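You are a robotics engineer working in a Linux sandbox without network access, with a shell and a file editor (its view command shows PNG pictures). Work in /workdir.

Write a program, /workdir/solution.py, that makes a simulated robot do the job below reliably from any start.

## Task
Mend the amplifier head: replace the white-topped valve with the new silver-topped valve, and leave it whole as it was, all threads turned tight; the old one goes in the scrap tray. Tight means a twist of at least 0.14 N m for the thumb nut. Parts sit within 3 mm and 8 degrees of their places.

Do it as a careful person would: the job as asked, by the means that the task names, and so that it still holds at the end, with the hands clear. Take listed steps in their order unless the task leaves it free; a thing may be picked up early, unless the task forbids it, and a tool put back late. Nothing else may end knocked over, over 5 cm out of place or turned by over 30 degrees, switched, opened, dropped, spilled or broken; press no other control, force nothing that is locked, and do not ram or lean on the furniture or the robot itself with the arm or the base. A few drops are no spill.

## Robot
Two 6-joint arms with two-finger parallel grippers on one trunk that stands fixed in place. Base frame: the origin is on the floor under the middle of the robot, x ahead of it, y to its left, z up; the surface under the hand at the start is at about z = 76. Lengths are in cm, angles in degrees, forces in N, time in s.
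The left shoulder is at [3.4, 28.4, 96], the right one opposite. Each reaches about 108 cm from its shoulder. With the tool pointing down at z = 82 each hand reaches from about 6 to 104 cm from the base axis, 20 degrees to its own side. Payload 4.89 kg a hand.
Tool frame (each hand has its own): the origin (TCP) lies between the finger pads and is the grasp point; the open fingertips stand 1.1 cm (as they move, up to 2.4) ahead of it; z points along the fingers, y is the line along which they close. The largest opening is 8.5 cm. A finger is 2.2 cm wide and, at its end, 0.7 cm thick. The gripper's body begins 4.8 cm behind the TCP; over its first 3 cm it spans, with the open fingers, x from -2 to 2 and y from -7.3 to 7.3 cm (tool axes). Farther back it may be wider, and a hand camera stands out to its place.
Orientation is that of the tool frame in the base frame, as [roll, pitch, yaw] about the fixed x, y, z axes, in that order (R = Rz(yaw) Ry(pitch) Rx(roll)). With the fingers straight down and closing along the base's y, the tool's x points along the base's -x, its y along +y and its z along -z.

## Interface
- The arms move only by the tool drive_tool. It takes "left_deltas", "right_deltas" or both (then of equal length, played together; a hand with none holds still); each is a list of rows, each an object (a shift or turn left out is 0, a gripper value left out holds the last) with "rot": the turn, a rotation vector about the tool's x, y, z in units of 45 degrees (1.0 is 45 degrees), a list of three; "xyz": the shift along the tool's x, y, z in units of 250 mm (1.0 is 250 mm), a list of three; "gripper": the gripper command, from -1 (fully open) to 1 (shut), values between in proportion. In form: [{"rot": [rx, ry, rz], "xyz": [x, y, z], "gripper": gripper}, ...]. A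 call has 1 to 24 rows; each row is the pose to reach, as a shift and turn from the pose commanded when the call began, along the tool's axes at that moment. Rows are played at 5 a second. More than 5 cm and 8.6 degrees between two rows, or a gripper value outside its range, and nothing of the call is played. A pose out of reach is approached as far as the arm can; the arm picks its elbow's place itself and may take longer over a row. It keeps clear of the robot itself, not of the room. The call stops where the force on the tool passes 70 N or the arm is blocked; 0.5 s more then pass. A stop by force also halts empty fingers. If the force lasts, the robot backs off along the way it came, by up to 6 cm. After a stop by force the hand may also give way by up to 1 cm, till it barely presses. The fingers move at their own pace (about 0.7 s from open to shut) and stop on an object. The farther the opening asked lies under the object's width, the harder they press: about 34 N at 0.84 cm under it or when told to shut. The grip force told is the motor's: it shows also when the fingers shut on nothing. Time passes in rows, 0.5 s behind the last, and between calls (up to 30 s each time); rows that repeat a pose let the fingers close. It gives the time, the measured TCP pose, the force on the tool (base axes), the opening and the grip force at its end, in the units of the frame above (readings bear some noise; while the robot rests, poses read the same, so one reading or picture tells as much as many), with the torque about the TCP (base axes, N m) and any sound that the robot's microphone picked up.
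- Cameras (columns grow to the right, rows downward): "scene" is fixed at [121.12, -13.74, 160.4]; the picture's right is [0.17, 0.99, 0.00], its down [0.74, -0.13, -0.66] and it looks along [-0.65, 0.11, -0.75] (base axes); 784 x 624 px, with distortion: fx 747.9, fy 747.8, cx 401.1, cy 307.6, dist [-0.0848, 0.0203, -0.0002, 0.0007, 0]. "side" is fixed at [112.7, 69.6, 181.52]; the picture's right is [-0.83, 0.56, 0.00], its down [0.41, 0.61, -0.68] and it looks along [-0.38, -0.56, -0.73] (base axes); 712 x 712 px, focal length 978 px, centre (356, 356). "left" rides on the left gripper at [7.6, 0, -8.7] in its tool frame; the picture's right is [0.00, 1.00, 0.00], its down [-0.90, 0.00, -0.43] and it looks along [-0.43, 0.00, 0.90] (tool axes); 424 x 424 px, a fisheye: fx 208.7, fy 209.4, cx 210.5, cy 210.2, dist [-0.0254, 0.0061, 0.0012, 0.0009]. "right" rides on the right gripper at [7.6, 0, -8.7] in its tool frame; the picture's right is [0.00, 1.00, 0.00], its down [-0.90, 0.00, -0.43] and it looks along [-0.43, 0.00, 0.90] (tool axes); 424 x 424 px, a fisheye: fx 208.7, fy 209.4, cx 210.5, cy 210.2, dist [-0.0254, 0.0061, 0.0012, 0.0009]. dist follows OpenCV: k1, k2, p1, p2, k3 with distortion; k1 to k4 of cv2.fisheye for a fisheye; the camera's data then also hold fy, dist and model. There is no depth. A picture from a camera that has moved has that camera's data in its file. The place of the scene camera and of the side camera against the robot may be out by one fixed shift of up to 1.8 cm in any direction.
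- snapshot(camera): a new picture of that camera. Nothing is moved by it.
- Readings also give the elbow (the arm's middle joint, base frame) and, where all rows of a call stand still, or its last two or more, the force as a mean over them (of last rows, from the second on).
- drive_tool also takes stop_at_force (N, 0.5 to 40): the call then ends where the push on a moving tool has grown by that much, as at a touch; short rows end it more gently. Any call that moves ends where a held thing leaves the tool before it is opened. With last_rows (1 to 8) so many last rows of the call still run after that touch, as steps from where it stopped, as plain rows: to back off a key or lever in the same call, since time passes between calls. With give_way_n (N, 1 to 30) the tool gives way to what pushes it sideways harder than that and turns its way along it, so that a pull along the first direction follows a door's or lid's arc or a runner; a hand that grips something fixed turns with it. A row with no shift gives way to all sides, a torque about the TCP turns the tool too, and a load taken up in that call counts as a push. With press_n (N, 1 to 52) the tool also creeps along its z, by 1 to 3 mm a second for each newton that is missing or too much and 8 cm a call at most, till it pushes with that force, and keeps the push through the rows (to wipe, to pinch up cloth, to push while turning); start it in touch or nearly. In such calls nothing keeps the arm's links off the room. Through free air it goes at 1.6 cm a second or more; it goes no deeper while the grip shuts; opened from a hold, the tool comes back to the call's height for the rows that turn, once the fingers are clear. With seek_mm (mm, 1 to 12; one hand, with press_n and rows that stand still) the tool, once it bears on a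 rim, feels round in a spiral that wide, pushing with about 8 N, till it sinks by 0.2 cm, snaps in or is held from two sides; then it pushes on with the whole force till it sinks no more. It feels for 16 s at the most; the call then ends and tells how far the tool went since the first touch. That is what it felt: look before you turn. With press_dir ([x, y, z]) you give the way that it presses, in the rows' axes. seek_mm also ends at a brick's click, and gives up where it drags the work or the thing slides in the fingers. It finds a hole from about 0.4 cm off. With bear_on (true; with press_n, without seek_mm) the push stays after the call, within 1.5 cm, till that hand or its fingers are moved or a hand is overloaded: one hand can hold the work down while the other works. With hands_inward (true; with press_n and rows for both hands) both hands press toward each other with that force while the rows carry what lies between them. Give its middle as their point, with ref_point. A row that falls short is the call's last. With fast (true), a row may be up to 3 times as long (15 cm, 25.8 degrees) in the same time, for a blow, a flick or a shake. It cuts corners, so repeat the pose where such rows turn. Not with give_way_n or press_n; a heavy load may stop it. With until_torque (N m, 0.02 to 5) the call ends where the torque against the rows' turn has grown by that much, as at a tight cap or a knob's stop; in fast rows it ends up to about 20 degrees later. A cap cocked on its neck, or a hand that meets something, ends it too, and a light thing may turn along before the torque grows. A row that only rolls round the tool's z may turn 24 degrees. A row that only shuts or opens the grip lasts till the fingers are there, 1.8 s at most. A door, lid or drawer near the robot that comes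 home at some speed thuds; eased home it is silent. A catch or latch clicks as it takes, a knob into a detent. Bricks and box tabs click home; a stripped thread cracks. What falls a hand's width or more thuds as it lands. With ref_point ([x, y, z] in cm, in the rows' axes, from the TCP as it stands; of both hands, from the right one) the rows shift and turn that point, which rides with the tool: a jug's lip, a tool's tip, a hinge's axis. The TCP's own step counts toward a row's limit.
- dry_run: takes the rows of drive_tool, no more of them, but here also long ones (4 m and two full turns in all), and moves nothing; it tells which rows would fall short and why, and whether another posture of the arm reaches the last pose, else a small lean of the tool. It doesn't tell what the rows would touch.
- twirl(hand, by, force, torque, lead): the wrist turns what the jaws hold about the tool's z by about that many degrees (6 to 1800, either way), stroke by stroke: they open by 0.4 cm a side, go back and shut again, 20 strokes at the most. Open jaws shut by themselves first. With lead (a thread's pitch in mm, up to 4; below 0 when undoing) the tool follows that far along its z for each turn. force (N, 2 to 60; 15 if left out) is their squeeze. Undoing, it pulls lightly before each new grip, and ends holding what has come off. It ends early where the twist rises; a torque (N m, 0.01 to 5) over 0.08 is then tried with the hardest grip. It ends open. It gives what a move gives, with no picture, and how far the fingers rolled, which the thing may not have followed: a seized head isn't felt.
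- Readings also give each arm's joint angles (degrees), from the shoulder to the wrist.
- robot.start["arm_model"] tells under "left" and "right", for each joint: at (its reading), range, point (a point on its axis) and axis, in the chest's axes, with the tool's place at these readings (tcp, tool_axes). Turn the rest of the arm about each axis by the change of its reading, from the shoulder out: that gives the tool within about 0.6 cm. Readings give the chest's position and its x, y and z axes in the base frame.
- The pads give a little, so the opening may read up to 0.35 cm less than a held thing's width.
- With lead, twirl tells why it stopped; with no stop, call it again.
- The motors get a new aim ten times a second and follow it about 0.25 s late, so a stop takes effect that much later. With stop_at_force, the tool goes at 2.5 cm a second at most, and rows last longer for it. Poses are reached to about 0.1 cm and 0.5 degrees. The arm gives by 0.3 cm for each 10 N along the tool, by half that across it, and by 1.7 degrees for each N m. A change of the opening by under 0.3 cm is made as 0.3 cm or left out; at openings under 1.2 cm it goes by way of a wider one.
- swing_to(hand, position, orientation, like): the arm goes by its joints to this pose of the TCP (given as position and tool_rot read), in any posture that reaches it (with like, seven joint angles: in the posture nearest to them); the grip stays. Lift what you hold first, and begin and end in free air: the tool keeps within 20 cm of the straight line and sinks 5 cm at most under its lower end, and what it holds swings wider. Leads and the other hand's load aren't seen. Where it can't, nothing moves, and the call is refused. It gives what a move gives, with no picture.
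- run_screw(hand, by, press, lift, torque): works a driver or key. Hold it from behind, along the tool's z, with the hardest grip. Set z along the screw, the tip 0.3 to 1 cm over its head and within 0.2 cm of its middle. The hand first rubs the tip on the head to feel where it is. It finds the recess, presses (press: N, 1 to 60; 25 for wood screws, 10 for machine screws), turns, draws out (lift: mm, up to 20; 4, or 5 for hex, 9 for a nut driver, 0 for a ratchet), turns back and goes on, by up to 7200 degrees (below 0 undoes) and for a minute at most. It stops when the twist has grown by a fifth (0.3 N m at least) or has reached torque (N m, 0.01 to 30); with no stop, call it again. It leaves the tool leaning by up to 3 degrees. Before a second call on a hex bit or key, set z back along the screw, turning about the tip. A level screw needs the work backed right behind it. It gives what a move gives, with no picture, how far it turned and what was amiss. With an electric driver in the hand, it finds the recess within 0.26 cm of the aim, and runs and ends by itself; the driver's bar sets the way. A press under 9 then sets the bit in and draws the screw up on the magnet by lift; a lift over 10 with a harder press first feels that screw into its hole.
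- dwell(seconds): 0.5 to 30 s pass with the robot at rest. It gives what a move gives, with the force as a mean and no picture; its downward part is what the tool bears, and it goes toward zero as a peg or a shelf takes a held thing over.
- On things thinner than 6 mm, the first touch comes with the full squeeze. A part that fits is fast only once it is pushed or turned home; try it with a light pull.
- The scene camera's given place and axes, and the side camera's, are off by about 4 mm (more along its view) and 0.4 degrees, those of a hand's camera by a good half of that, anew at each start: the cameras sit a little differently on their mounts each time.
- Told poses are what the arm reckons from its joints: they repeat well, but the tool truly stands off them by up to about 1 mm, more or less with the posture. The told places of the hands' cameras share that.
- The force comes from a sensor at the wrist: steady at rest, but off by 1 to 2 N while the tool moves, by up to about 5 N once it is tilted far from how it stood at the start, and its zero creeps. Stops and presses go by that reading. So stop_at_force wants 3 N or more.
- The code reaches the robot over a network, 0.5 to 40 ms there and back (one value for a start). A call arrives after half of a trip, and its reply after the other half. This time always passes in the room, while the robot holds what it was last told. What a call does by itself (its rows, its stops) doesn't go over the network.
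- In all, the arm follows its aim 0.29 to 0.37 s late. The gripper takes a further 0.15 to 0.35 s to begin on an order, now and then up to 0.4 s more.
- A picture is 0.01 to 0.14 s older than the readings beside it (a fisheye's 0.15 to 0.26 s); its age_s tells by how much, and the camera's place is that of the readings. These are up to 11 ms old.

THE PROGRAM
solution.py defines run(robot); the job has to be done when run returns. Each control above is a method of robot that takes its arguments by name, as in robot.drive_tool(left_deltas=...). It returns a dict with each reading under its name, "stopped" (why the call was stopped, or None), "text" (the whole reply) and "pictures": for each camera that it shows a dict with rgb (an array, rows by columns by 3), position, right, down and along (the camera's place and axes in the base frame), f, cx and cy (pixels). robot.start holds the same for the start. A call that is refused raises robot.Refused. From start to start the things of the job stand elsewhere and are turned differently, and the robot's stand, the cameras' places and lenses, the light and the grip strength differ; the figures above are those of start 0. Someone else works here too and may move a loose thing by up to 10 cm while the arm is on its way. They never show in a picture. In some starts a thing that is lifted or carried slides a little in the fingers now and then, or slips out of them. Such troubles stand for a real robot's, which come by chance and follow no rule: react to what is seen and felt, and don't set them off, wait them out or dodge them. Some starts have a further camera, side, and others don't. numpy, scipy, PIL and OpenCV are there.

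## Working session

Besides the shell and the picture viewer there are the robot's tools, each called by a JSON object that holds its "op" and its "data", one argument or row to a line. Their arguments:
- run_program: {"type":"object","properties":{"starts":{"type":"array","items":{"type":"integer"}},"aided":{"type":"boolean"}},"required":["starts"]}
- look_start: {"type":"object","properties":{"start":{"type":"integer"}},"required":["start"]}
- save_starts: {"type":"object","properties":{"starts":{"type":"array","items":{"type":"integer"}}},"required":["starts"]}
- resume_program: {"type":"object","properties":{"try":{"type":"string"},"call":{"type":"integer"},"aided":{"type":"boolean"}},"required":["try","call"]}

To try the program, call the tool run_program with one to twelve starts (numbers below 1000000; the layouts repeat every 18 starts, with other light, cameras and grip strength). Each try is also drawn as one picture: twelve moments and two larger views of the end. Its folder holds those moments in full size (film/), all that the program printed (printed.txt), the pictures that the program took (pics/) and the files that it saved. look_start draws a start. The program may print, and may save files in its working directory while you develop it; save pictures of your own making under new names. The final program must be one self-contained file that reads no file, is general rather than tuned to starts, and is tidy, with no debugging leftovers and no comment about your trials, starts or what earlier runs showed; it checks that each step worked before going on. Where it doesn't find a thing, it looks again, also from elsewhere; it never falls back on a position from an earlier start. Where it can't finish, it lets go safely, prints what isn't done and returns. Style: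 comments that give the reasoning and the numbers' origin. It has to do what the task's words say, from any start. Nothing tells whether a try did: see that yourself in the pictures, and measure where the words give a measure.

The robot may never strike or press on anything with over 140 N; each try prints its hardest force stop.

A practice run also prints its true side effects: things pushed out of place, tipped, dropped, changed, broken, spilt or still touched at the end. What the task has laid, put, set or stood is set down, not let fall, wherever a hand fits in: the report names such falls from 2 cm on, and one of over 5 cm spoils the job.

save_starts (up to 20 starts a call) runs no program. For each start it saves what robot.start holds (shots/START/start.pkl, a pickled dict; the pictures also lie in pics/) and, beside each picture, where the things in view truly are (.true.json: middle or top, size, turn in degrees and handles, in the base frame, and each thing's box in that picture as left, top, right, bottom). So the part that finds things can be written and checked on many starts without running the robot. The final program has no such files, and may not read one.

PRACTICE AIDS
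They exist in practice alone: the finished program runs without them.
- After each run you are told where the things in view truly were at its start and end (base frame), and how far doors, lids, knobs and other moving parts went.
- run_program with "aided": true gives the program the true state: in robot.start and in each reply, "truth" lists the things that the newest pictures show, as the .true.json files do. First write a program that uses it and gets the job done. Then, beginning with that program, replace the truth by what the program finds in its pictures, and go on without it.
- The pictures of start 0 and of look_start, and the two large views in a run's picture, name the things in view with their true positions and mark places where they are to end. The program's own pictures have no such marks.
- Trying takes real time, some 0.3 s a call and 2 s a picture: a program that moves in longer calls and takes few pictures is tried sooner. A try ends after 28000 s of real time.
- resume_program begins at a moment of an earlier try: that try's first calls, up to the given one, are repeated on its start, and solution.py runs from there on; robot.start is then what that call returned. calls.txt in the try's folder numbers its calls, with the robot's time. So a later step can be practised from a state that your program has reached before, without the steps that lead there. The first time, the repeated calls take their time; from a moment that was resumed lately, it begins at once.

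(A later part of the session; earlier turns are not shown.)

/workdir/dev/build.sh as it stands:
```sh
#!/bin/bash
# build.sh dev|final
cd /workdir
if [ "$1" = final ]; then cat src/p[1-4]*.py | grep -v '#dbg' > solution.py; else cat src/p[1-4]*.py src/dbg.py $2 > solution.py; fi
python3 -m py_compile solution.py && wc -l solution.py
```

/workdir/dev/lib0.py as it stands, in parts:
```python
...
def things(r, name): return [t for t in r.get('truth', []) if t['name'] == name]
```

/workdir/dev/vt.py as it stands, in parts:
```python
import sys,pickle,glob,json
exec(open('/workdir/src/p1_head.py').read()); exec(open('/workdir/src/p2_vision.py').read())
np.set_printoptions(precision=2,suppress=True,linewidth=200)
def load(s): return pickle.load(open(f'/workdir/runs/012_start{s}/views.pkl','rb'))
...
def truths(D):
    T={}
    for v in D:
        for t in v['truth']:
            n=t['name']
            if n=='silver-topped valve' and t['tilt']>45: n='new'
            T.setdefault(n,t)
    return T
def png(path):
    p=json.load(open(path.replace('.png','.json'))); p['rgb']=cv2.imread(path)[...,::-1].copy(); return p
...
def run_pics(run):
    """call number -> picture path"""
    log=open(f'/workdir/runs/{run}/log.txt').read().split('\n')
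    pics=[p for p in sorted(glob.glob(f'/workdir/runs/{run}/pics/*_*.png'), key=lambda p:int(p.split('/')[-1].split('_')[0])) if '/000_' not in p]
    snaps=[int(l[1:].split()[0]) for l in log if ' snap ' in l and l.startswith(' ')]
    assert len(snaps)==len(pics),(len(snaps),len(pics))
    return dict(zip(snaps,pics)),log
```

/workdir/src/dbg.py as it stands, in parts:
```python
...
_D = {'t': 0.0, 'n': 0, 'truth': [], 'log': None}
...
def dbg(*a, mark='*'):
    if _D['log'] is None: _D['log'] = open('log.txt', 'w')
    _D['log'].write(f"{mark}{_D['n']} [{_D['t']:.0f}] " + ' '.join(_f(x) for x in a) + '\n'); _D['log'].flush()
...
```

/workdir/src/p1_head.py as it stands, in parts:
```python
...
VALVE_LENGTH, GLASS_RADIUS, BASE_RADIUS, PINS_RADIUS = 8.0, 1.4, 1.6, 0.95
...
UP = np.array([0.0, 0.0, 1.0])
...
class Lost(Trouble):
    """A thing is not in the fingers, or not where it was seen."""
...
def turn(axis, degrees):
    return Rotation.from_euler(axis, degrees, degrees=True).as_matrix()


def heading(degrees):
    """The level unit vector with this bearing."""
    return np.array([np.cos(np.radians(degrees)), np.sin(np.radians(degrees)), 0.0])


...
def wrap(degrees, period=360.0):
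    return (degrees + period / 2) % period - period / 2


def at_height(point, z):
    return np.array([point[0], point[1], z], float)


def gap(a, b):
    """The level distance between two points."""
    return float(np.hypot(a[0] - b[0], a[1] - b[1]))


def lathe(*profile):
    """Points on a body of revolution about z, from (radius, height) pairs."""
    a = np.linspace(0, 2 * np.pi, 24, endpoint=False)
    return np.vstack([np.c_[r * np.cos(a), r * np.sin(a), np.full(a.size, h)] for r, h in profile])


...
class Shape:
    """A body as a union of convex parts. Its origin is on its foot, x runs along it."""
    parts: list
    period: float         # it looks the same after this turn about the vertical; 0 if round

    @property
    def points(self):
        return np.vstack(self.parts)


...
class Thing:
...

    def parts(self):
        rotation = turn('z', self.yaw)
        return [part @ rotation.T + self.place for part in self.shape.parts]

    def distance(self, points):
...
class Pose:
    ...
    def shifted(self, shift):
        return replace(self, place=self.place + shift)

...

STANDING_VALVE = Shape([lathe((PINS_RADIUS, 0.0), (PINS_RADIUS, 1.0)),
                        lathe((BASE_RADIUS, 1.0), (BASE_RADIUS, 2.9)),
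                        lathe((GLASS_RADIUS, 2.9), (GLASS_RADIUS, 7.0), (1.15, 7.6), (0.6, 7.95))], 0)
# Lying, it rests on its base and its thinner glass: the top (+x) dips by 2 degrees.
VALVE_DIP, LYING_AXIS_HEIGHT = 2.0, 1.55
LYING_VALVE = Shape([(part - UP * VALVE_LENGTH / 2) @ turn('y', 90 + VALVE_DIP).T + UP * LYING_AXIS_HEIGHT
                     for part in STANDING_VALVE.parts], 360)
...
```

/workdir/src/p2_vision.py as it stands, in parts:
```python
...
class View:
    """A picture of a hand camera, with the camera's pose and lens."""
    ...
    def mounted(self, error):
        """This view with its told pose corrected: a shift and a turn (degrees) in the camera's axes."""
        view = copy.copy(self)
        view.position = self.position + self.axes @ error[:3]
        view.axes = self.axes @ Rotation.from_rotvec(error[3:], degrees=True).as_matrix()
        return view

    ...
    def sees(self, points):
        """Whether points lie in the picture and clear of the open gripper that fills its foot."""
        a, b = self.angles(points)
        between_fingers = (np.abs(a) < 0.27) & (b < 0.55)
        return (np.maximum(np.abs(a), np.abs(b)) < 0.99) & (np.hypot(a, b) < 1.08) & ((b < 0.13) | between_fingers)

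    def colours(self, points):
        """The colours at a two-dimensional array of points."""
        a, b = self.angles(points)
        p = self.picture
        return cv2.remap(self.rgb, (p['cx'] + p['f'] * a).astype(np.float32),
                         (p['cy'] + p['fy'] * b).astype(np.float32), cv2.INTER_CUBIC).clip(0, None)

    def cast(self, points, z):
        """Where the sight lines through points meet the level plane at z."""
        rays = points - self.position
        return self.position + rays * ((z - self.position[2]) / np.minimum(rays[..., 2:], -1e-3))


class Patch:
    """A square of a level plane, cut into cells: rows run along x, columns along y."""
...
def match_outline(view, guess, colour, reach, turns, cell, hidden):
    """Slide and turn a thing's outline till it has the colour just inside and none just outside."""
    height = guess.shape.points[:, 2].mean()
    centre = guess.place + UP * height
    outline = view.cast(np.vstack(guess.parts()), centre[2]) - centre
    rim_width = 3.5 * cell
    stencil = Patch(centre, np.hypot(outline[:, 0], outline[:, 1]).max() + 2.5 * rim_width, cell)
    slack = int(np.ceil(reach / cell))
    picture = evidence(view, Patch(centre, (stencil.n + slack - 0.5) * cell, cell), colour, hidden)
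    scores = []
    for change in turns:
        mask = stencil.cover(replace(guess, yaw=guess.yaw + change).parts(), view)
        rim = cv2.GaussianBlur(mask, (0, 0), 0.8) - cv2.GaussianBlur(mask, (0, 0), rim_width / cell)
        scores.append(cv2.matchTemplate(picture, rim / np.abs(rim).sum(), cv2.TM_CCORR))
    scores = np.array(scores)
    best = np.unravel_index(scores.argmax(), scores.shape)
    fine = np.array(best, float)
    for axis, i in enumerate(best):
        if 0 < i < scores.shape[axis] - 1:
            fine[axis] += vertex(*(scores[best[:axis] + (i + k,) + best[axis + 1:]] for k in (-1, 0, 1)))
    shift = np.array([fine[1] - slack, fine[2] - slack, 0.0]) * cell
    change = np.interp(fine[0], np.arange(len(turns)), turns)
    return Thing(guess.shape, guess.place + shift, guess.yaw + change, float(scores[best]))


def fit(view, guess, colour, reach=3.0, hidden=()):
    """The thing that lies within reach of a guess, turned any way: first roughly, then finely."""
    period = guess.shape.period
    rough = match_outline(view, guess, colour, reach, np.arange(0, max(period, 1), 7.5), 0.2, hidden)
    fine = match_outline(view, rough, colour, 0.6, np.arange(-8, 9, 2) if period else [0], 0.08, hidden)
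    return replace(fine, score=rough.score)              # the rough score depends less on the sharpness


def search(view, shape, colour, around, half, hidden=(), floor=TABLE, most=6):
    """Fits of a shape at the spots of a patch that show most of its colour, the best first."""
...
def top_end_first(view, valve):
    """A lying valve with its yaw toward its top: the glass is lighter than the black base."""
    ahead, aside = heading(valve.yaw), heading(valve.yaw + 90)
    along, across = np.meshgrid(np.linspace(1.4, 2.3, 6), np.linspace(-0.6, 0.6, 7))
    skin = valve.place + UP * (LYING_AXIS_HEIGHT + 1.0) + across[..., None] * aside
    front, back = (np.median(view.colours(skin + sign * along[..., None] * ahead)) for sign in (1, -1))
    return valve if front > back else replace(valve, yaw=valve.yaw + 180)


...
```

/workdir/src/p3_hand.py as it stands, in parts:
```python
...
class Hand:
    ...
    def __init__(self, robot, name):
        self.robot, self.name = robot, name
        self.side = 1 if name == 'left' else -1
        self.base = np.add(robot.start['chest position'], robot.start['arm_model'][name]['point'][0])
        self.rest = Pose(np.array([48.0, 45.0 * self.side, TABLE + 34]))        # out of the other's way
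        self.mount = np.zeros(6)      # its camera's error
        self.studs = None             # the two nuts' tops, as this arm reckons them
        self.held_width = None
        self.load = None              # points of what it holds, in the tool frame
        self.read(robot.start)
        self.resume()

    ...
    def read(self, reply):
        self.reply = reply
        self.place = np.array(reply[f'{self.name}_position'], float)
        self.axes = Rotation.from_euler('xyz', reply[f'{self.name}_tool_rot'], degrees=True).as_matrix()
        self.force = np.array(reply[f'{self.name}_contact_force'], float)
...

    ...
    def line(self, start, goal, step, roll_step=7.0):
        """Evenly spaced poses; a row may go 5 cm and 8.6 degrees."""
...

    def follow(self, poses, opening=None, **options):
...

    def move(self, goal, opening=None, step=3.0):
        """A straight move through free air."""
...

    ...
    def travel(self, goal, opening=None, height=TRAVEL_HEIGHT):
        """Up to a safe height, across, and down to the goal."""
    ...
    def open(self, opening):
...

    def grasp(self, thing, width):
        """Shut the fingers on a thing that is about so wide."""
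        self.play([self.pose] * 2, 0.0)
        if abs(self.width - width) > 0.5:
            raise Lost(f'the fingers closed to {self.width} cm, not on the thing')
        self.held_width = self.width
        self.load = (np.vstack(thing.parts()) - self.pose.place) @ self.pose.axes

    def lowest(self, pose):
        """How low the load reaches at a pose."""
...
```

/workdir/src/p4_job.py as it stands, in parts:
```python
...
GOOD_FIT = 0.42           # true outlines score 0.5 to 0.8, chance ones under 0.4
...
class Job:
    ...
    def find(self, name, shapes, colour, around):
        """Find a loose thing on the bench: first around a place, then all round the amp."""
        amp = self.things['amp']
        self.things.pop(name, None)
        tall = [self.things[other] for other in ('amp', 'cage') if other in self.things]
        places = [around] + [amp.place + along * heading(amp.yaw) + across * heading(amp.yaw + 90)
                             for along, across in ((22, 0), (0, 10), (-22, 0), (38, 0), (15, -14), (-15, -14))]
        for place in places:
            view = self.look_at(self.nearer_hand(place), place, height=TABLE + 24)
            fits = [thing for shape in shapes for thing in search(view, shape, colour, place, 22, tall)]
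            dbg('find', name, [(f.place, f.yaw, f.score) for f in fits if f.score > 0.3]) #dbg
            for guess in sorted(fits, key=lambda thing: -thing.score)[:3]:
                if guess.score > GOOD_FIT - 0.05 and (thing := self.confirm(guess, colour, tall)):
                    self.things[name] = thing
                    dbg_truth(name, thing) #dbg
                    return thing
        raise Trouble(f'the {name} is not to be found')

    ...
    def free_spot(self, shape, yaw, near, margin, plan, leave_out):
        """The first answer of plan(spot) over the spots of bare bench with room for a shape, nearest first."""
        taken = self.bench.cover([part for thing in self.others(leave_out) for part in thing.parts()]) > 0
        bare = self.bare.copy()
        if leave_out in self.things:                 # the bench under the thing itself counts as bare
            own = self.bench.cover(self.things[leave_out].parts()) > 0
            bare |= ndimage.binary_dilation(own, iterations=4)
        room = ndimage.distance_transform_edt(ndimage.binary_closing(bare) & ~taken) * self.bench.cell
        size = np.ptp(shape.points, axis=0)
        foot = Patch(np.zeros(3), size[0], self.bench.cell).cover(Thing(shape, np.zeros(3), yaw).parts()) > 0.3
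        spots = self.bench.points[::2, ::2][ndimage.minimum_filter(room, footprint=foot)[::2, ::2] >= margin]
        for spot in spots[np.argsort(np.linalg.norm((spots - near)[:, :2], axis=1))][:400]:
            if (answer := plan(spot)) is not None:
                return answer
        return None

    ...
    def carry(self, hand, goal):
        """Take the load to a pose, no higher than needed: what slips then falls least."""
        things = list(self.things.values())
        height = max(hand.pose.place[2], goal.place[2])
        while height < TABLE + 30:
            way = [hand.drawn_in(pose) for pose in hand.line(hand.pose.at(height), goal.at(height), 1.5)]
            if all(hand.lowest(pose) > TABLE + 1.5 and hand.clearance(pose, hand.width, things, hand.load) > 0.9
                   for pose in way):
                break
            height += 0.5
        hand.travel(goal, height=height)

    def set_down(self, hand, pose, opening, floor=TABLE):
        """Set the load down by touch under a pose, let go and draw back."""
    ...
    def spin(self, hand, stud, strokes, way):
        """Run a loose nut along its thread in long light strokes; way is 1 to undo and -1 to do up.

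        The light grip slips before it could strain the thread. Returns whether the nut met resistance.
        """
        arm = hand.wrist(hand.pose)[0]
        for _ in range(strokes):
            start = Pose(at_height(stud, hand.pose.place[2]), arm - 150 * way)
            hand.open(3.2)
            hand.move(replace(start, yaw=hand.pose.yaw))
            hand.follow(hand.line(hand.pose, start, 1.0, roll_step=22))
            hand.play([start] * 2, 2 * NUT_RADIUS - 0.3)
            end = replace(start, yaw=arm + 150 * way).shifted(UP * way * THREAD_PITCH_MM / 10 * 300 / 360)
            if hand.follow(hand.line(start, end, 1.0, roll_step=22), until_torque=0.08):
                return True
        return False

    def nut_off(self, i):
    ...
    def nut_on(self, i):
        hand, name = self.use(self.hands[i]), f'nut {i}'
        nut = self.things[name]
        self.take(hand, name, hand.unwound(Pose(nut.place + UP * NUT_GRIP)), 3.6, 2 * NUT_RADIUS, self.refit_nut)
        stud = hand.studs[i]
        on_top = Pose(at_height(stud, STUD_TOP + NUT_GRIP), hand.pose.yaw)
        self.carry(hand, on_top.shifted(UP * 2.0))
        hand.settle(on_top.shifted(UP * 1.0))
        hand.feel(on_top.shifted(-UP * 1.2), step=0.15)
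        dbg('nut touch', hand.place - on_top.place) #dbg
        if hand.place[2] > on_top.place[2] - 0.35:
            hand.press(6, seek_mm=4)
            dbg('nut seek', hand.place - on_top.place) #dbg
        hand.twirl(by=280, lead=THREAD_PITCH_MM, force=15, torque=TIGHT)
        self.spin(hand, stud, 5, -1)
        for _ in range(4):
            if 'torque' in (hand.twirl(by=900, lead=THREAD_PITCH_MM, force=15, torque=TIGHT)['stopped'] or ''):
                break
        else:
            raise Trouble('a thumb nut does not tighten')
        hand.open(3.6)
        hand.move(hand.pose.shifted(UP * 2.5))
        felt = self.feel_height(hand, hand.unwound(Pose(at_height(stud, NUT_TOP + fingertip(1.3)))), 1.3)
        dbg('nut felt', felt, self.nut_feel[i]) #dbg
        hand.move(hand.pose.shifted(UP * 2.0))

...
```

```bash
cd /workdir; python3 - <<'E'
def sub(p, *pairs):
    s=open(p).read()
    for a,b in pairs:
        assert s.count(a)==1,(s.count(a),a)
        s=s.replace(a,b)
    open(p,'w').write(s)
open('dev/sub.py','w').write('''def sub(p, *pairs):
    s=open(p).read()
    for a,b in pairs:
        assert s.count(a)==1,(s.count(a),a)
        s=s.replace(a,b)
    open(p,'w').write(s)
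''')
sub('src/p1_head.py',
("""    period: float         # it looks the same after this turn about the vertical; 0 if round
""","""    period: float         # it looks the same after this turn about the vertical; 0 if round
    face: list = None     # the parts that show its colour, if not all do
"""),
("""    def parts(self):
        rotation = turn('z', self.yaw)
        return [part @ rotation.T + self.place for part in self.shape.parts]
""","""    def placed(self, parts):
        return [part @ turn('z', self.yaw).T + self.place for part in parts]

    def parts(self):
        return self.placed(self.shape.parts)

    def face(self):
        return self.placed(self.shape.face or self.shape.parts)
"""),
("""STANDING_VALVE = Shape([lathe((PINS_RADIUS, 0.0), (PINS_RADIUS, 1.0)),
                        lathe((BASE_RADIUS, 1.0), (BASE_RADIUS, 2.9)),
                        lathe((GLASS_RADIUS, 2.9), (GLASS_RADIUS, 7.0), (1.15, 7.6), (0.6, 7.95))], 0)
""","""# Seen from above, the glass mirrors the bench and only the dome, a ball, shows the valve's colour.
DOME = lathe(*((GLASS_RADIUS * np.cos(a), VALVE_LENGTH + GLASS_RADIUS * (np.sin(a) - 1)) for a in np.linspace(-1.4, 1.4, 11)))
STANDING_VALVE = Shape([lathe((PINS_RADIUS, 0.0), (PINS_RADIUS, 1.0)),
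                        lathe((BASE_RADIUS, 1.0), (BASE_RADIUS, 2.9)),
                        lathe((GLASS_RADIUS, 2.9), (GLASS_RADIUS, 7.0), (1.15, 7.6), (0.6, 7.95))], 0, [DOME])
"""))
sub('src/p2_vision.py',
("""    height = guess.shape.points[:, 2].mean()
    centre = guess.place + UP * height
    outline = view.cast(np.vstack(guess.parts()), centre[2]) - centre
""","""    face = np.vstack(guess.face())
    centre = at_height(guess.place, face[:, 2].mean())
    outline = view.cast(face, centre[2]) - centre
"""),
("yaw=guess.yaw + change).parts(), view)","yaw=guess.yaw + change).face(), view)"),
("""    size = np.ptp(shape.points, axis=0)
    patch = Patch(at_height(around, floor + shape.points[:, 2].mean()), half, 0.3)
""","""    face = np.vstack(shape.face or shape.parts)
    size = np.ptp(face, axis=0)
    patch = Patch(at_height(around, floor + face[:, 2].mean()), half, 0.3)
"""),
('''    """A lying valve with its yaw toward its top: the glass is lighter than the black base."""
    ahead, aside = heading(valve.yaw), heading(valve.yaw + 90)
    along, across = np.meshgrid(np.linspace(1.4, 2.3, 6), np.linspace(-0.6, 0.6, 7))
    skin = valve.place + UP * (LYING_AXIS_HEIGHT + 1.0) + across[..., None] * aside
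    front, back = (np.median(view.colours(skin + sign * along[..., None] * ahead)) for sign in (1, -1))
    return valve if front > back else replace(valve, yaw=valve.yaw + 180)
''','''    """A lying valve with its yaw toward its top, or with no score if it is some other dark rod.

    The glass is 1.5 to 2.5 times as light as the black base; a tool's handle is even within a quarter.
    """
    def lightness(yaw, start, end):
        along, across = np.meshgrid(np.linspace(start, end, 6), np.linspace(-0.8, 0.8, 9))
        skin = along[..., None] * heading(yaw) + across[..., None] * heading(yaw + 90)
        return np.median(view.colours(valve.place + UP * (LYING_AXIS_HEIGHT + 1.0) + skin).min(axis=-1))

    step, yaw = max((lightness(yaw, 0.0, 1.9) / (lightness(yaw, -2.1, -1.4) + 1), yaw) for yaw in (valve.yaw, valve.yaw + 180))
    return replace(valve, yaw=yaw, score=valve.score if step > 1.3 else 0.0)
'''))
sub('src/p4_job.py',
("""            if hand.follow(hand.line(start, end, 1.0, roll_step=22), until_torque=0.08):
                return True
        return False
""","""            stopped = hand.follow(hand.line(start, end, 1.0, roll_step=22), until_torque=0.08)
            if stopped and 'left the tool' not in stopped:
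                break
"""),
("""        The light grip slips before it could strain the thread. Returns whether the nut met resistance.
""","""        The light grip slips before it could strain the thread. It ends early where the nut resists.
"""),
("""            dbg('nut seek', hand.place - on_top.place) #dbg
""","""            dbg('nut seek', hand.place - on_top.place) #dbg
        hand.open(3.4)
        hand.move(hand.pose.shifted(at_height(stud - hand.pose.place, 0.0)))
"""),
("""        things = list(self.things.values())
        height = max(hand.pose.place[2], goal.place[2])
""","""        things = list(self.things.values())
        dbg_held(hand, 'before carry') #dbg
        height = max(hand.pose.place[2], goal.place[2])
"""),
("""        hand.travel(goal, height=height)
""","""        hand.travel(goal, height=height)
        dbg_held(hand, 'after carry') #dbg
"""))
sub('src/p3_hand.py',
("""            self.held_width = None
            raise Lost(""","""            self.held_width = None
            dbg_lost(self) #dbg
            raise Lost("""),
("""        self.load = (np.vstack(thing.parts()) - self.pose.place) @ self.pose.axes
""","""        self.load = (np.vstack(thing.parts()) - self.pose.place) @ self.pose.axes
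        dbg_held(self, 'grasp') #dbg
"""))
open('src/dbg.py','a').write('''def dbg_held(h, tag):
    if 'truth' not in _D['robot'].start: return
    _D['robot'].snapshot(camera=h.name)
    mid = h.place + h.axes @ h.load.mean(axis=0)
    t = [t for t in _D['truth'] if 'centre' in t and gap(t['centre'], mid) < 12]
    if not t: return dbg('   held', tag, 'none')
    t = min(t, key=lambda t: np.linalg.norm(np.array(t['centre']) - mid))
    dbg('   held', tag, t['name'][:8], (np.array(t['centre']) - h.place) @ h.axes, f"w={h.width} yaw {t['yaw']:.0f} tilt {t['tilt']} hand {h.pose.yaw:.0f} {h.pose.lean:.0f}", mark='+')
def dbg_lost(h):
    dbg('LOST', h.name, h.place, h.width)
    if 'truth' not in _D['robot'].start: return
    _D['robot'].dwell(seconds=2); _D['robot'].snapshot(camera='scene')
    dbg('  all', [(t['name'][:8], np.array(t['centre']), t['yaw'], t['tilt']) for t in _D['truth'] if t['name'].startswith(('silver', 'white', 'valve c', 'thumb'))])
''')
E
cat > /tmp/z.py <<'E'
exec(open('/workdir/dev/vt.py').read())
for s in (0,1,3,4):
    P,log=run_pics(f'014_start{s}'); snaps=list(P)
    for l in log:
        m=re.match(r'\*(\d+) .*truth new valve.*\(\(\[([^\]]*)\] \S+ 0\)\)',l)
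        if m or (s==3 and l.startswith('*96 ')):
            c=int(l[1:].split()[0]); pt=np.array([float(x) for x in m.group(2).split()] if m else [62,35,80])
            if pt[2]>81: continue
            k=snaps.index(c); out=[]
            for j in (k-2,k-1,k):
                v=View(png(P[snaps[j]])); f=search(v,STANDING_VALVE,is_grey,pt,15)
                g=search(v,LYING_VALVE,is_grey,pt,15)
                out.append((f[0].place[:2]-pt[:2],round(f[0].score,2),[round(x.score,2) for x in f[1:2]+g[:1]]))
            print(s,c,*out)
for s in range(12):
    D=load(s)['data']; T=truths(D); out=[]
    for v in D:
        view=View(v['pic']); c=np.array(T['new']['centre'])
        if not view.sees(c) or gap(view.position,c)>16: continue
        f=top_end_first(view,fit(view,Thing(LYING_VALVE,at_height(c,76)),is_grey,1.5))
        g=search(view,STANDING_VALVE,is_grey,c,6)
        out.append(f'{f.score:.2f}/{wrap(f.yaw):.0f}/{g[0].score if g else 0:.2f}')
    print(s,*out)
E
python3 /tmp/z.py; dev/build.sh dev
```

```text
0 124 (array([0.55, 0.15]), 0.77, [0.05, 0.4]) (array([0.57, 0.16]), 0.79, [0.42]) (array([ 0.32, -0.25]), 0.8, [0.14, 0.38])
0 286 (array([0.55, 0.18]), 0.78, [0.13, 0.4]) (array([0.59, 0.16]), 0.8, [0.41]) (array([ 0.32, -0.27]), 0.81, [0.38])
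0 289 (array([0.59, 0.16]), 0.8, [0.41]) (array([ 0.32, -0.27]), 0.81, [0.38]) (array([ 0.29, -0.48]), 0.79, [0.04, 0.49])
1 82 (array([ 0.37, -0.21]), 0.79, [0.49, 0.45]) (array([ 0.42, -0.16]), 0.81, [0.39, 0.37]) (array([ 0.  , -0.28]), 0.77, [0.22, 0.4])
1 246 (array([ 0.4 , -0.22]), 0.78, [0.49, 0.51]) (array([ 0.43, -0.17]), 0.79, [0.4, 0.36]) (array([ 0.02, -0.25]), 0.77, [0.5, 0.39])
1 249 (array([ 0.43, -0.17]), 0.79, [0.4, 0.36]) (array([ 0.02, -0.25]), 0.77, [0.5, 0.39]) (array([-0.02, -0.31]), 0.74, [0.47, 0.46])
3 96 (array([-0.34,  0.06]), 0.84, [0.17, 0.34]) (array([-0.28,  0.08]), 0.86, [0.21, 0.36]) (array([-0.1 ,  0.41]), 0.83, [0.34, 0.39])
4 105 (array([0.3 , 0.06]), 0.79, [0.41]) (array([0.26, 0.08]), 0.73, [0.41]) (array([0.05, 0.01]), 0.83, [0.36])
4 267 (array([0.33, 0.04]), 0.77, [0.4]) (array([0.26, 0.09]), 0.72, [0.4]) (array([ 0.06, -0.01]), 0.83, [0.36])
4 270 (array([0.26, 0.09]), 0.72, [0.4]) (array([ 0.06, -0.01]), 0.83, [0.36]) (array([-0.01,  0.01]), 0.77, [0.42])
0 0.70/13/0.58 0.78/12/0.69 0.77/12/0.67
1 0.65/106/0.72 0.74/101/0.72 0.76/101/0.77 0.77/102/0.76 0.79/102/0.71 0.70/100/0.64 0.72/98/0.67
2 0.66/26/0.67 0.70/27/0.71 0.73/25/0.65 0.70/24/0.64 0.73/27/0.65 0.73/25/0.67
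3 0.72/89/0.69 0.77/89/0.66 0.81/89/0.66
4 0.69/171/0.69 0.75/172/0.67
5 0.78/41/0.67 0.80/41/0.67 0.80/42/0.71
6 0.70/-99/0.66 0.74/-99/0.69
7 0.77/-114/0.73 0.78/-112/0.71 0.70/-111/0.59 0.78/-111/0.71 0.81/-111/0.71
8 0.67/78/0.73 0.72/72/0.72 0.75/72/0.73 0.79/72/0.73 0.81/73/0.68 0.80/73/0.65 0.77/72/0.68 0.75/72/0.68
9 0.70/-124/0.73 0.69/-119/0.69 0.71/-124/0.68 0.78/-124/0.68
10 0.69/-94/0.73 0.75/-92/0.71 0.79/-90/0.69 0.79/-94/0.69 0.81/-92/0.70
11 0.64/122/0.68 0.70/116/0.74 0.70/115/0.74 0.69/122/0.65 0.73/112/0.67
1291 solution.py
```

```bash
cd /workdir; cat >> dev/vt.py <<'E'
def mounts(log):
    M={}
    for l in log:
        m=re.match(r'\*\d+ \S+ mount (\w+) \[([^\]]*)\]',l)
        if m: M[m.group(1)]=np.array([float(x) for x in m.group(2).split()])
    return M
def mview(path,M): return View(png(path)).mounted(M['left' if 'left' in path else 'right'])
E
cat > /tmp/z.py <<'E'
exec(open('/workdir/dev/vt.py').read())
V={'ball':STANDING_VALVE}
for lo in (6.0,6.5): V[lo]=Shape(STANDING_VALVE.parts,0,[lathe((GLASS_RADIUS, lo), (GLASS_RADIUS, 7.0), (1.15, 7.6), (0.6, 7.95))])
for name,shape in V.items():
  print(name)
  for s in (0,1,3,4):
    P,log=run_pics(f'014_start{s}'); snaps=list(P); M=mounts(log); out=[]; done=set()
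    for l in log:
        m=re.match(r'\*(\d+) .*truth new valve.*\(\(\[([^\]]*)\] \S+ 0\)\)',l)
        if m or (s==3 and l.startswith('*96 ')):
            c=int(l[1:].split()[0]); pt=np.array([float(x) for x in m.group(2).split()] if m else [62,35,80])
            if pt[2]>81 or (s!=3 and c<200): continue
            k=snaps.index(c)
            for j in (k-2,k-1,k):
                if j in done: continue
                done.add(j)
                v=mview(P[snaps[j]],M); f=fit(v,Thing(shape,at_height(pt,76)),is_grey,1.5)
                out.append(f'{f.place[:2]-pt[:2]} {f.score:.2f}')
    print(s,*out)
E
python3 /tmp/z.py
```

```text
ball
0 [0.38 0.05] 0.77 [0.41 0.02] 0.79 [ 0.15 -0.11] 0.79 [ 0.15 -0.23] 0.79
1 [ 0.22 -0.09] 0.80 [ 0.26 -0.04] 0.80 [ 0.11 -0.08] 0.76 [ 0.1  -0.19] 0.75
3 [0.06 0.09] 0.82 [0.09 0.1 ] 0.83 [-0.01  0.04] 0.83
4 [0.17 0.06] 0.77 [0.14 0.12] 0.74 [0.07 0.12] 0.83 [0.04 0.06] 0.78
6.0
0 [0.38 0.04] 0.75 [0.41 0.01] 0.75 [ 0.16 -0.09] 0.73 [ 0.15 -0.11] 0.73
1 [ 0.35 -0.18] 0.77 [ 0.38 -0.13] 0.75 [0.12 0.06] 0.71 [ 0.11 -0.03] 0.66
3 [-0.03  0.08] 0.77 [0.06 0.08] 0.77 [ 0.02 -0.1 ] 0.76
4 [0.09 0.06] 0.76 [0.04 0.12] 0.70 [0.02 0.21] 0.80 [0.02 0.18] 0.73
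6.5
0 [0.33 0.04] 0.76 [0.37 0.02] 0.78 [ 0.14 -0.07] 0.74 [ 0.15 -0.12] 0.76
1 [ 0.23 -0.11] 0.78 [ 0.25 -0.07] 0.77 [ 0.11 -0.01] 0.74 [ 0.12 -0.09] 0.71
3 [0.   0.09] 0.80 [0.06 0.09] 0.81 [-0.02  0.07] 0.78
4 [0.1  0.06] 0.76 [0.08 0.11] 0.72 [0.05 0.18] 0.82 [0.02 0.17] 0.77
```

```bash
cd /workdir; python3 - <<'E'
exec(open('dev/sub.py').read())
s=open('src/p1_head.py').read()
a=s.index('# Seen from above, the glass mirrors'); b=s.index('# Lying, it rests')
s=s[:a]+'''# Seen from above, the glass mirrors the bench and only the dome shows the valve's own colour.
DOME = lathe((GLASS_RADIUS, 6.5), (GLASS_RADIUS, 7.0), (1.15, 7.6), (0.6, 7.95))
STANDING_VALVE = Shape([lathe((PINS_RADIUS, 0.0), (PINS_RADIUS, 1.0)), lathe((BASE_RADIUS, 1.0), (BASE_RADIUS, 2.9)),
                        lathe((GLASS_RADIUS, 2.9), (GLASS_RADIUS, 6.5)), DOME], 0, [DOME])
'''+s[b:]
open('src/p1_head.py','w').write(s)
sub('src/p4_job.py',
("""            for guess in sorted(fits, key=lambda thing: -thing.score)[:3]:
                if guess.score > GOOD_FIT - 0.05 and""","""            for guess in fits:
                if guess.score > 0.53 and"""))
E
dev/build.sh dev
```

```text
1290 solution.py
```

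{"op": "run_program", "data": {
  "starts": [2,3,5,6,7,8,9,10,11,12,13,14],
  "aided": true
}}

```text
start 2: the program ran to its end; ended at 948 s after 449 calls; force stops 0; side effects: none; picture: runs/015_start2/film.png
truly, at the start (base frame, cm): valve cage middle [78.5, -5.0, 85.0], turned -90.0 degrees; silver-topped valve middle [78.5, -2.8, 84.2], turned -90.0 degrees; silver-topped valve middle [73.7, 17.5, 77.5], turned -52.0 degrees; thumb nut middle [78.5, 0.4, 89.5], turned -90.0 degrees; thumb nut middle [78.5, -10.4, 89.5], turned -90.0 degrees; white-topped valve middle [78.5, -7.2, 84.2], turned -90.0 degrees; scrap top [79.1, -32.6, 76.4], turned -128.0 degrees; valve holder middle [67.4, 20.8, 77.0], turned -76.0 degrees; scrap tray middle [79.1, -32.6, 77.4], turned -128.0 degrees; cross screwdriver middle [95.0, -31.0, 77.5], turned -82.0 degrees
truly, at the end (base frame, cm): valve cage middle [78.5, -5.0, 85.0], turned -90.0 degrees; silver-topped valve middle [78.5, -2.8, 84.2], turned -90.0 degrees; silver-topped valve middle [78.5, -7.2, 84.2], turned -136.0 degrees; thumb nut middle [78.5, 0.4, 89.5], turned -137.0 degrees; thumb nut middle [78.5, -10.4, 89.5], turned 165.0 degrees; white-topped valve middle [78.3, -33.2, 77.9], turned -161.0 degrees; scrap top [79.1, -32.6, 76.4], turned -128.0 degrees; valve holder middle [67.3, 21.0, 77.0], turned -74.0 degrees

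start 3: the program ran to its end; ended at 888 s after 423 calls; force stops 0; side effects: none; picture: runs/015_start3/film.png
truly, at the start (base frame, cm): valve cage middle [68.5, -5.0, 85.0], turned -90.0 degrees; silver-topped valve middle [68.5, -2.8, 84.2], turned -90.0 degrees; silver-topped valve middle [69.5, 27.1, 77.6], turned 137.0 degrees; thumb nut middle [68.5, 0.4, 89.5], turned -90.0 degrees; thumb nut middle [68.5, -10.4, 89.5], turned -90.0 degrees; white-topped valve middle [68.5, -7.2, 84.2], turned -90.0 degrees; scrap top [71.0, -32.5, 76.4], turned -73.0 degrees; scrap tray middle [71.0, -32.5, 77.4], turned -73.0 degrees; valve holder middle [69.0, 18.5, 77.0], turned -90.0 degrees; cross screwdriver middle [85.0, -31.0, 77.5], turned -82.0 degrees; amp head middle [67.8, -5.0, 83.1], turned -90.0 degrees; flat screwdriver middle [90.5, -31.0, 77.5], turned -86.0 degrees
truly, at the end (base frame, cm): valve cage middle [68.6, -5.1, 85.0], turned -90.0 degrees; silver-topped valve middle [68.5, -2.8, 84.2], turned -90.0 degrees; silver-topped valve middle [68.5, -7.2, 84.2], turned -64.0 degrees; thumb nut middle [68.5, 0.4, 89.5], turned -136.0 degrees; thumb nut middle [68.5, -10.4, 89.5], turned 164.0 degrees; white-topped valve middle [71.5, -33.8, 78.0], turned -139.0 degrees; scrap top [71.0, -32.5, 76.4], turned -73.0 degrees; scrap tray middle [71.0, -32.5, 77.4], turned -73.0 degrees
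truly, parts that move: polisher switch turns from -24 (shut) to 24 (open) degrees: -24 at the start, -24 to -24 on the way, -24 at the end

start 5: the program ran to its end; ended at 947 s after 421 calls; force stops 0; side effects: none; picture: runs/015_start5/film.png
truly, at the start (base frame, cm): valve cage middle [73.5, 0.0, 85.0], turned -90.0 degrees; silver-topped valve middle [73.5, 2.2, 84.2], turned -90.0 degrees; silver-topped valve middle [74.0, 32.5, 77.5], turned -36.0 degrees; thumb nut middle [73.5, 5.4, 89.5], turned -90.0 degrees; thumb nut middle [73.5, -5.4, 89.5], turned -90.0 degrees; white-topped valve middle [73.5, -2.2, 84.2], turned -90.0 degrees; scrap top [66.3, -24.6, 76.4], turned -115.0 degrees; valve holder middle [74.0, 23.5, 77.0], turned -90.0 degrees; scrap tray middle [66.3, -24.6, 77.4], turned -115.0 degrees; amp head middle [72.8, 0.0, 83.1], turned -90.0 degrees
truly, at the end (base frame, cm): valve cage middle [73.5, 0.0, 85.0], turned -90.0 degrees; silver-topped valve middle [73.5, 2.2, 84.2], turned -90.0 degrees; silver-topped valve middle [73.5, -2.2, 84.2], turned -136.0 degrees; thumb nut middle [73.5, 5.4, 89.5], turned -92.0 degrees; thumb nut middle [73.5, -5.4, 89.5], turned 172.0 degrees; white-topped valve middle [66.0, -23.6, 78.0], turned 47.0 degrees; scrap top [66.3, -24.6, 76.4], turned -115.0 degrees; scrap tray middle [66.3, -24.6, 77.4], turned -115.0 degrees

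start 6: the program ran to its end; ended at 673 s after 367 calls; force stops 0; side effects: none; picture: runs/015_start6/film.png
truly, at the start (base frame, cm): valve cage middle [63.5, 0.0, 85.0], turned -90.0 degrees; silver-topped valve middle [63.5, 2.2, 84.2], turned -90.0 degrees; silver-topped valve middle [70.0, 29.0, 77.6], turned -145.0 degrees; thumb nut middle [63.5, 5.4, 89.5], turned -90.0 degrees; thumb nut middle [63.5, -5.4, 89.5], turned -90.0 degrees; white-topped valve middle [63.5, -2.2, 84.2], turned -90.0 degrees; scrap top [55.8, -26.4, 76.4], turned -74.0 degrees; valve holder middle [64.0, 23.5, 77.0], turned -90.0 degrees; scrap tray middle [55.8, -26.4, 77.4], turned -74.0 degrees; amp head middle [62.8, 0.0, 83.1], turned -90.0 degrees; cross screwdriver middle [80.0, -26.0, 77.5], turned -82.0 degrees; flat screwdriver middle [85.5, -26.0, 77.5], turned -86.0 degrees
truly, at the end (base frame, cm): valve cage middle [63.5, 0.0, 85.0], turned -90.0 degrees; silver-topped valve middle [63.5, 2.2, 84.2], turned -90.0 degrees; silver-topped valve middle [63.5, -2.2, 84.2], turned 131.0 degrees; thumb nut middle [51.8, 12.1, 76.5], turned 157.0 degrees; thumb nut middle [52.0, -11.0, 76.5], turned -171.0 degrees; white-topped valve middle [54.9, -25.9, 78.0], turned -155.0 degrees; scrap top [55.8, -26.4, 76.4], turned -74.0 degrees; amp head middle [62.8, 0.0, 83.1], turned -90.0 degrees; valve holder middle [64.0, 23.5, 77.0], turned -90.0 degrees; sanding block middle [82.0, -3.0, 77.3], turned -20.0 degrees; scrap tray middle [55.8, -26.4, 77.4], turned -74.0 degrees; rosewood blank middle [92.0, 10.0, 76.3], turned -87.0 degrees
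Not done: it has slipped out of the fingers.

start 7: the program ran to its end; ended at 577 s after 303 calls; force stops 0; side effects: va cage on the floor; picture: runs/015_start7/film.png
truly, at the start (base frame, cm): valve cage middle [63.5, 0.0, 85.0], turned -90.0 degrees; silver-topped valve middle [63.5, 2.2, 84.2], turned -90.0 degrees; silver-topped valve middle [53.4, 23.0, 77.5], turned 172.0 degrees; thumb nut middle [63.5, 5.4, 89.5], turned -90.0 degrees; thumb nut middle [63.5, -5.4, 89.5], turned -90.0 degrees; white-topped valve middle [63.5, -2.2, 84.2], turned -90.0 degrees; scrap top [69.6, -28.9, 76.4], turned -87.0 degrees; valve holder middle [59.8, 26.5, 77.0], turned -95.0 degrees; amp head middle [62.8, 0.0, 83.1], turned -90.0 degrees
truly, at the end (base frame, cm): valve cage middle [45.7, 17.6, 2.8], turned -33.0 degrees; silver-topped valve middle [63.5, 2.2, 84.2], turned -90.0 degrees; silver-topped valve middle [63.5, -2.2, 84.2], turned 104.0 degrees; thumb nut middle [52.0, 11.0, 76.5], turned -113.0 degrees; thumb nut middle [51.9, -12.0, 76.5], turned 112.0 degrees; white-topped valve middle [70.7, -29.9, 78.0], turned 39.0 degrees; scrap top [69.6, -28.9, 76.4], turned -87.0 degrees; amp head middle [62.8, 0.0, 83.1], turned -90.0 degrees; valve holder middle [59.8, 26.5, 77.0], turned -95.0 degrees; sanding block middle [82.0, -3.0, 77.3], turned -20.0 degrees; scrap tray middle [69.6, -28.9, 77.4], turned -87.0 degrees; cross screwdriver middle [80.0, -26.0, 77.5], turned -82.0 degrees
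Not done: it has slipped out of the fingers.

start 8: the program ran to its end; ended at 635 s after 341 calls; force stops 0; side effects: none; picture: runs/015_start8/film.png
truly, at the start (base frame, cm): valve cage middle [78.5, -5.0, 85.0], turned -90.0 degrees; silver-topped valve middle [78.5, -2.8, 84.2], turned -90.0 degrees; silver-topped valve middle [70.6, 14.4, 77.6], turned 157.0 degrees; thumb nut middle [78.5, 0.4, 89.5], turned -90.0 degrees; thumb nut middle [78.5, -10.4, 89.5], turned -90.0 degrees; white-topped valve middle [78.5, -7.2, 84.2], turned -90.0 degrees; scrap top [77.0, -31.3, 76.4], turned -71.0 degrees
truly, at the end (base frame, cm): valve cage middle [78.5, -5.0, 85.0], turned -90.0 degrees; silver-topped valve middle [78.5, -2.8, 84.2], turned -90.0 degrees; silver-topped valve middle [78.5, -7.2, 84.2], turned -154.0 degrees; thumb nut middle [71.6, 15.2, 77.0], turned 62.0 degrees; thumb nut middle [67.1, -17.0, 76.5], turned 112.0 degrees; white-topped valve middle [77.4, -32.5, 78.0], turned -155.0 degrees; scrap top [77.0, -31.3, 76.4], turned -71.0 degrees; amp head middle [77.8, -5.0, 83.1], turned -90.0 degrees; valve holder middle [79.0, 18.5, 77.0], turned -90.0 degrees; sanding block middle [97.0, -8.0, 77.3], turned -20.0 degrees; scrap tray middle [77.0, -31.3, 77.4], turned -71.0 degrees
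Not done: it has slipped out of the fingers.

start 9: the program ran to its end; ended at 983 s after 448 calls; force stops 0; side effects: none; picture: runs/015_start9/film.png
truly, at the start (base frame, cm): valve cage middle [78.5, -5.0, 85.0], turned -90.0 degrees; silver-topped valve middle [78.5, -2.8, 84.2], turned -90.0 degrees; silver-topped valve middle [84.1, 20.7, 77.6], turned -179.0 degrees; thumb nut middle [78.5, 0.4, 89.5], turned -90.0 degrees; thumb nut middle [78.5, -10.4, 89.5], turned -90.0 degrees; white-topped valve middle [78.5, -7.2, 84.2], turned -90.0 degrees; scrap top [82.9, -27.8, 76.4], turned -88.0 degrees; valve holder middle [76.7, 15.4, 77.0], turned -110.0 degrees
truly, at the end (base frame, cm): valve cage middle [78.4, -5.0, 85.0], turned -90.0 degrees; silver-topped valve middle [78.5, -2.8, 84.2], turned -90.0 degrees; silver-topped valve middle [78.5, -7.2, 84.2], turned 123.0 degrees; thumb nut middle [78.5, 0.4, 89.5], turned -153.0 degrees; thumb nut middle [78.5, -10.4, 89.5], turned 165.0 degrees; white-topped valve middle [84.3, -28.6, 77.9], turned 12.0 degrees; scrap top [82.9, -27.8, 76.4], turned -88.0 degrees

start 10: the program ran to its end; ended at 490 s after 243 calls; force stops 0; side effects: va cage is still touched; picture: runs/015_start10/film.png
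truly, at the start (base frame, cm): valve cage middle [78.5, 5.0, 85.0], turned -90.0 degrees; silver-topped valve middle [78.5, 7.2, 84.2], turned -90.0 degrees; silver-topped valve middle [80.9, 25.4, 77.5], turned -171.0 degrees; thumb nut middle [78.5, 10.4, 89.5], turned -90.0 degrees; thumb nut middle [78.5, -0.4, 89.5], turned -90.0 degrees; white-topped valve middle [78.5, 2.8, 84.2], turned -90.0 degrees; scrap top [75.5, -22.1, 76.4], turned -87.0 degrees; scrap tray middle [75.5, -22.1, 77.4], turned -87.0 degrees; amp head middle [77.8, 5.0, 83.1], turned -90.0 degrees
truly, at the end (base frame, cm): valve cage middle [66.2, 5.7, 80.7], turned -90.0 degrees; silver-topped valve middle [78.5, 7.2, 84.2], turned -90.0 degrees; silver-topped valve middle [85.8, 25.1, 80.0], turned 161.0 degrees; thumb nut middle [67.0, 16.0, 76.5], turned -126.0 degrees; thumb nut middle [67.1, -7.0, 76.5], turned -170.0 degrees; white-topped valve middle [78.5, 2.8, 84.2], turned -90.0 degrees; scrap top [75.5, -22.1, 76.4], turned -87.0 degrees; amp head middle [77.8, 5.0, 83.1], turned -90.0 degrees; valve holder middle [76.4, 31.1, 77.0], turned -105.0 degrees; scrap tray middle [75.5, -22.1, 77.4], turned -87.0 degrees; sanding block middle [97.0, 2.0, 77.3], turned -20.0 degrees; cross screwdriver middle [95.0, -21.0, 77.5], turned -82.0 degrees; flat screwdriver middle [100.5, -21.0, 77.5], turned -86.0 degrees; rosewood blank middle [107.0, 15.0, 76.3], turned -87.0 degrees
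Not done: it has slipped out of the fingers.

start 11: the program ran to its end; ended at 82 s after 49 calls; force stops 0; side effects: none; picture: runs/015_start11/film.png
truly, at the start (base frame, cm): valve cage middle [83.5, -5.0, 85.0], turned -90.0 degrees; silver-topped valve middle [83.5, -2.8, 84.2], turned -90.0 degrees; silver-topped valve middle [75.3, 17.6, 77.5], turned -165.0 degrees; thumb nut middle [83.5, 0.4, 89.5], turned -90.0 degrees; thumb nut middle [83.5, -10.4, 89.5], turned -90.0 degrees; white-topped valve middle [83.5, -7.2, 84.2], turned -90.0 degrees; scrap top [88.7, -31.6, 76.4], turned -81.0 degrees; amp head middle [82.8, -5.0, 83.1], turned -90.0 degrees
truly, at the end (base frame, cm): valve cage middle [83.5, -5.0, 85.0], turned -90.0 degrees; silver-topped valve middle [83.5, -2.8, 84.2], turned -90.0 degrees; silver-topped valve middle [75.3, 17.6, 77.5], turned -165.0 degrees; thumb nut middle [83.5, 0.4, 89.5], turned -90.0 degrees; thumb nut middle [83.5, -10.4, 89.5], turned -90.0 degrees; white-topped valve middle [83.5, -7.2, 84.2], turned -90.0 degrees; scrap top [88.7, -31.6, 76.4], turned -81.0 degrees; amp head middle [82.8, -5.0, 83.1], turned -90.0 degrees; sanding block middle [102.0, -8.0, 77.3], turned -20.0 degrees; valve holder middle [84.0, 18.5, 77.0], turned -90.0 degrees; rosewood blank middle [112.0, 5.0, 76.3], turned -87.0 degrees; scrap tray middle [88.7, -31.6, 77.4], turned -81.0 degrees; cross screwdriver middle [100.0, -31.0, 77.5], turned -82.0 degrees; flat screwdriver middle [105.5, -31.0, 77.5], turned -86.0 degrees; brass control plate middle [116.0, -15.0, 76.1], turned -70.0 degrees; brass slide middle [123.0, -8.0, 79.0], turned -90.0 degrees
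Not done: the nuts are not seen well enough.

start 12: the program ran to its end; ended at 669 s after 329 calls; force stops 0; side effects: none; picture: runs/015_start12/film.png
truly, at the start (base frame, cm): valve cage middle [68.5, 10.0, 85.0], turned -90.0 degrees; silver-topped valve middle [68.5, 12.2, 84.2], turned -90.0 degrees; silver-topped valve middle [70.5, 42.0, 77.6], turned 136.0 degrees; thumb nut middle [68.5, 15.4, 89.5], turned -90.0 degrees; thumb nut middle [68.5, 4.6, 89.5], turned -90.0 degrees; white-topped valve middle [68.5, 7.8, 84.2], turned -90.0 degrees; scrap top [62.7, -17.8, 76.4], turned -62.0 degrees; scrap tray middle [62.7, -17.8, 77.4], turned -62.0 degrees; amp head middle [67.8, 10.0, 83.1], turned -90.0 degrees; cross screwdriver middle [85.0, -16.0, 77.5], turned -82.0 degrees; valve holder middle [69.0, 33.5, 77.0], turned -90.0 degrees
truly, at the end (base frame, cm): valve cage middle [68.5, 9.9, 85.0], turned -90.0 degrees; silver-topped valve middle [68.5, 12.2, 84.2], turned -90.0 degrees; silver-topped valve middle [68.5, 7.8, 84.2], turned 105.0 degrees; thumb nut middle [57.0, 22.0, 76.5], turned -96.0 degrees; thumb nut middle [57.0, -1.0, 76.5], turned -158.0 degrees; white-topped valve middle [62.4, -16.9, 78.0], turned 38.0 degrees; scrap top [62.7, -17.8, 76.4], turned -62.0 degrees; amp head middle [67.8, 10.0, 83.1], turned -90.0 degrees; valve holder middle [69.0, 33.5, 77.0], turned -90.0 degrees; sanding block middle [87.0, 7.0, 77.3], turned -20.0 degrees; rosewood blank middle [97.0, 20.0, 76.3], turned -87.0 degrees; scrap tray middle [62.7, -17.8, 77.4], turned -62.0 degrees
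Not done: it has slipped out of the fingers.

start 13: the program ran to its end; ended at 762 s after 371 calls; force stops 0; side effects: none; picture: runs/015_start13/film.png
truly, at the start (base frame, cm): valve cage middle [68.5, 5.0, 85.0], turned -90.0 degrees; silver-topped valve middle [68.5, 7.2, 84.2], turned -90.0 degrees; silver-topped valve middle [64.1, 37.6, 77.6], turned 127.0 degrees; thumb nut middle [68.5, 10.4, 89.5], turned -90.0 degrees; thumb nut middle [68.5, -0.4, 89.5], turned -90.0 degrees; white-topped valve middle [68.5, 2.8, 84.2], turned -90.0 degrees; scrap top [64.7, -19.4, 76.4], turned -60.0 degrees; valve holder middle [68.5, 28.4, 77.0], turned -85.0 degrees; scrap tray middle [64.7, -19.4, 77.4], turned -60.0 degrees; amp head middle [67.8, 5.0, 83.1], turned -90.0 degrees
truly, at the end (base frame, cm): valve cage middle [68.4, 4.9, 85.0], turned -90.0 degrees; silver-topped valve middle [68.5, 7.2, 84.2], turned -90.0 degrees; silver-topped valve middle [68.5, 2.8, 84.2], turned 17.0 degrees; thumb nut middle [68.5, 10.4, 89.5], turned -137.0 degrees; thumb nut middle [57.1, -7.0, 76.5], turned 113.0 degrees; white-topped valve middle [63.4, -20.2, 77.9], turned -137.0 degrees; scrap top [64.7, -19.4, 76.4], turned -60.0 degrees; scrap tray middle [64.7, -19.4, 77.4], turned -60.0 degrees; amp head middle [67.8, 5.0, 83.1], turned -90.0 degrees; cross screwdriver middle [85.0, -21.0, 77.5], turned -82.0 degrees; sanding block middle [87.0, 2.0, 77.3], turned -20.0 degrees; flat screwdriver middle [90.5, -21.0, 77.5], turned -86.0 degrees; valve holder middle [68.5, 28.4, 77.0], turned -85.0 degrees; brass control plate middle [101.0, -5.0, 76.1], turned -70.0 degrees
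Not done: the nut 0 is no longer where it was.

start 14: the program ran to its end; ended at 1026 s after 463 calls; force stops 0; side effects: none; picture: runs/015_start14/film.png
truly, at the start (base frame, cm): valve cage middle [83.5, 0.0, 85.0], turned -90.0 degrees; silver-topped valve middle [83.5, 2.2, 84.2], turned -90.0 degrees; silver-topped valve middle [85.0, 30.1, 77.6], turned 66.0 degrees; thumb nut middle [83.5, 5.4, 89.5], turned -90.0 degrees; thumb nut middle [83.5, -5.4, 89.5], turned -90.0 degrees; white-topped valve middle [83.5, -2.2, 84.2], turned -90.0 degrees; scrap top [79.6, -27.9, 76.4], turned -80.0 degrees
truly, at the end (base frame, cm): valve cage middle [83.5, 0.0, 85.0], turned -90.0 degrees; silver-topped valve middle [83.5, 2.2, 84.2], turned -90.0 degrees; silver-topped valve middle [83.5, -2.2, 84.2], turned 72.0 degrees; thumb nut middle [83.5, 5.4, 89.5], turned -147.0 degrees; thumb nut middle [83.5, -5.4, 89.5], turned 164.0 degrees; white-topped valve middle [78.4, -27.3, 78.0], turned -144.0 degrees; scrap top [79.6, -27.9, 76.4], turned -80.0 degrees
```

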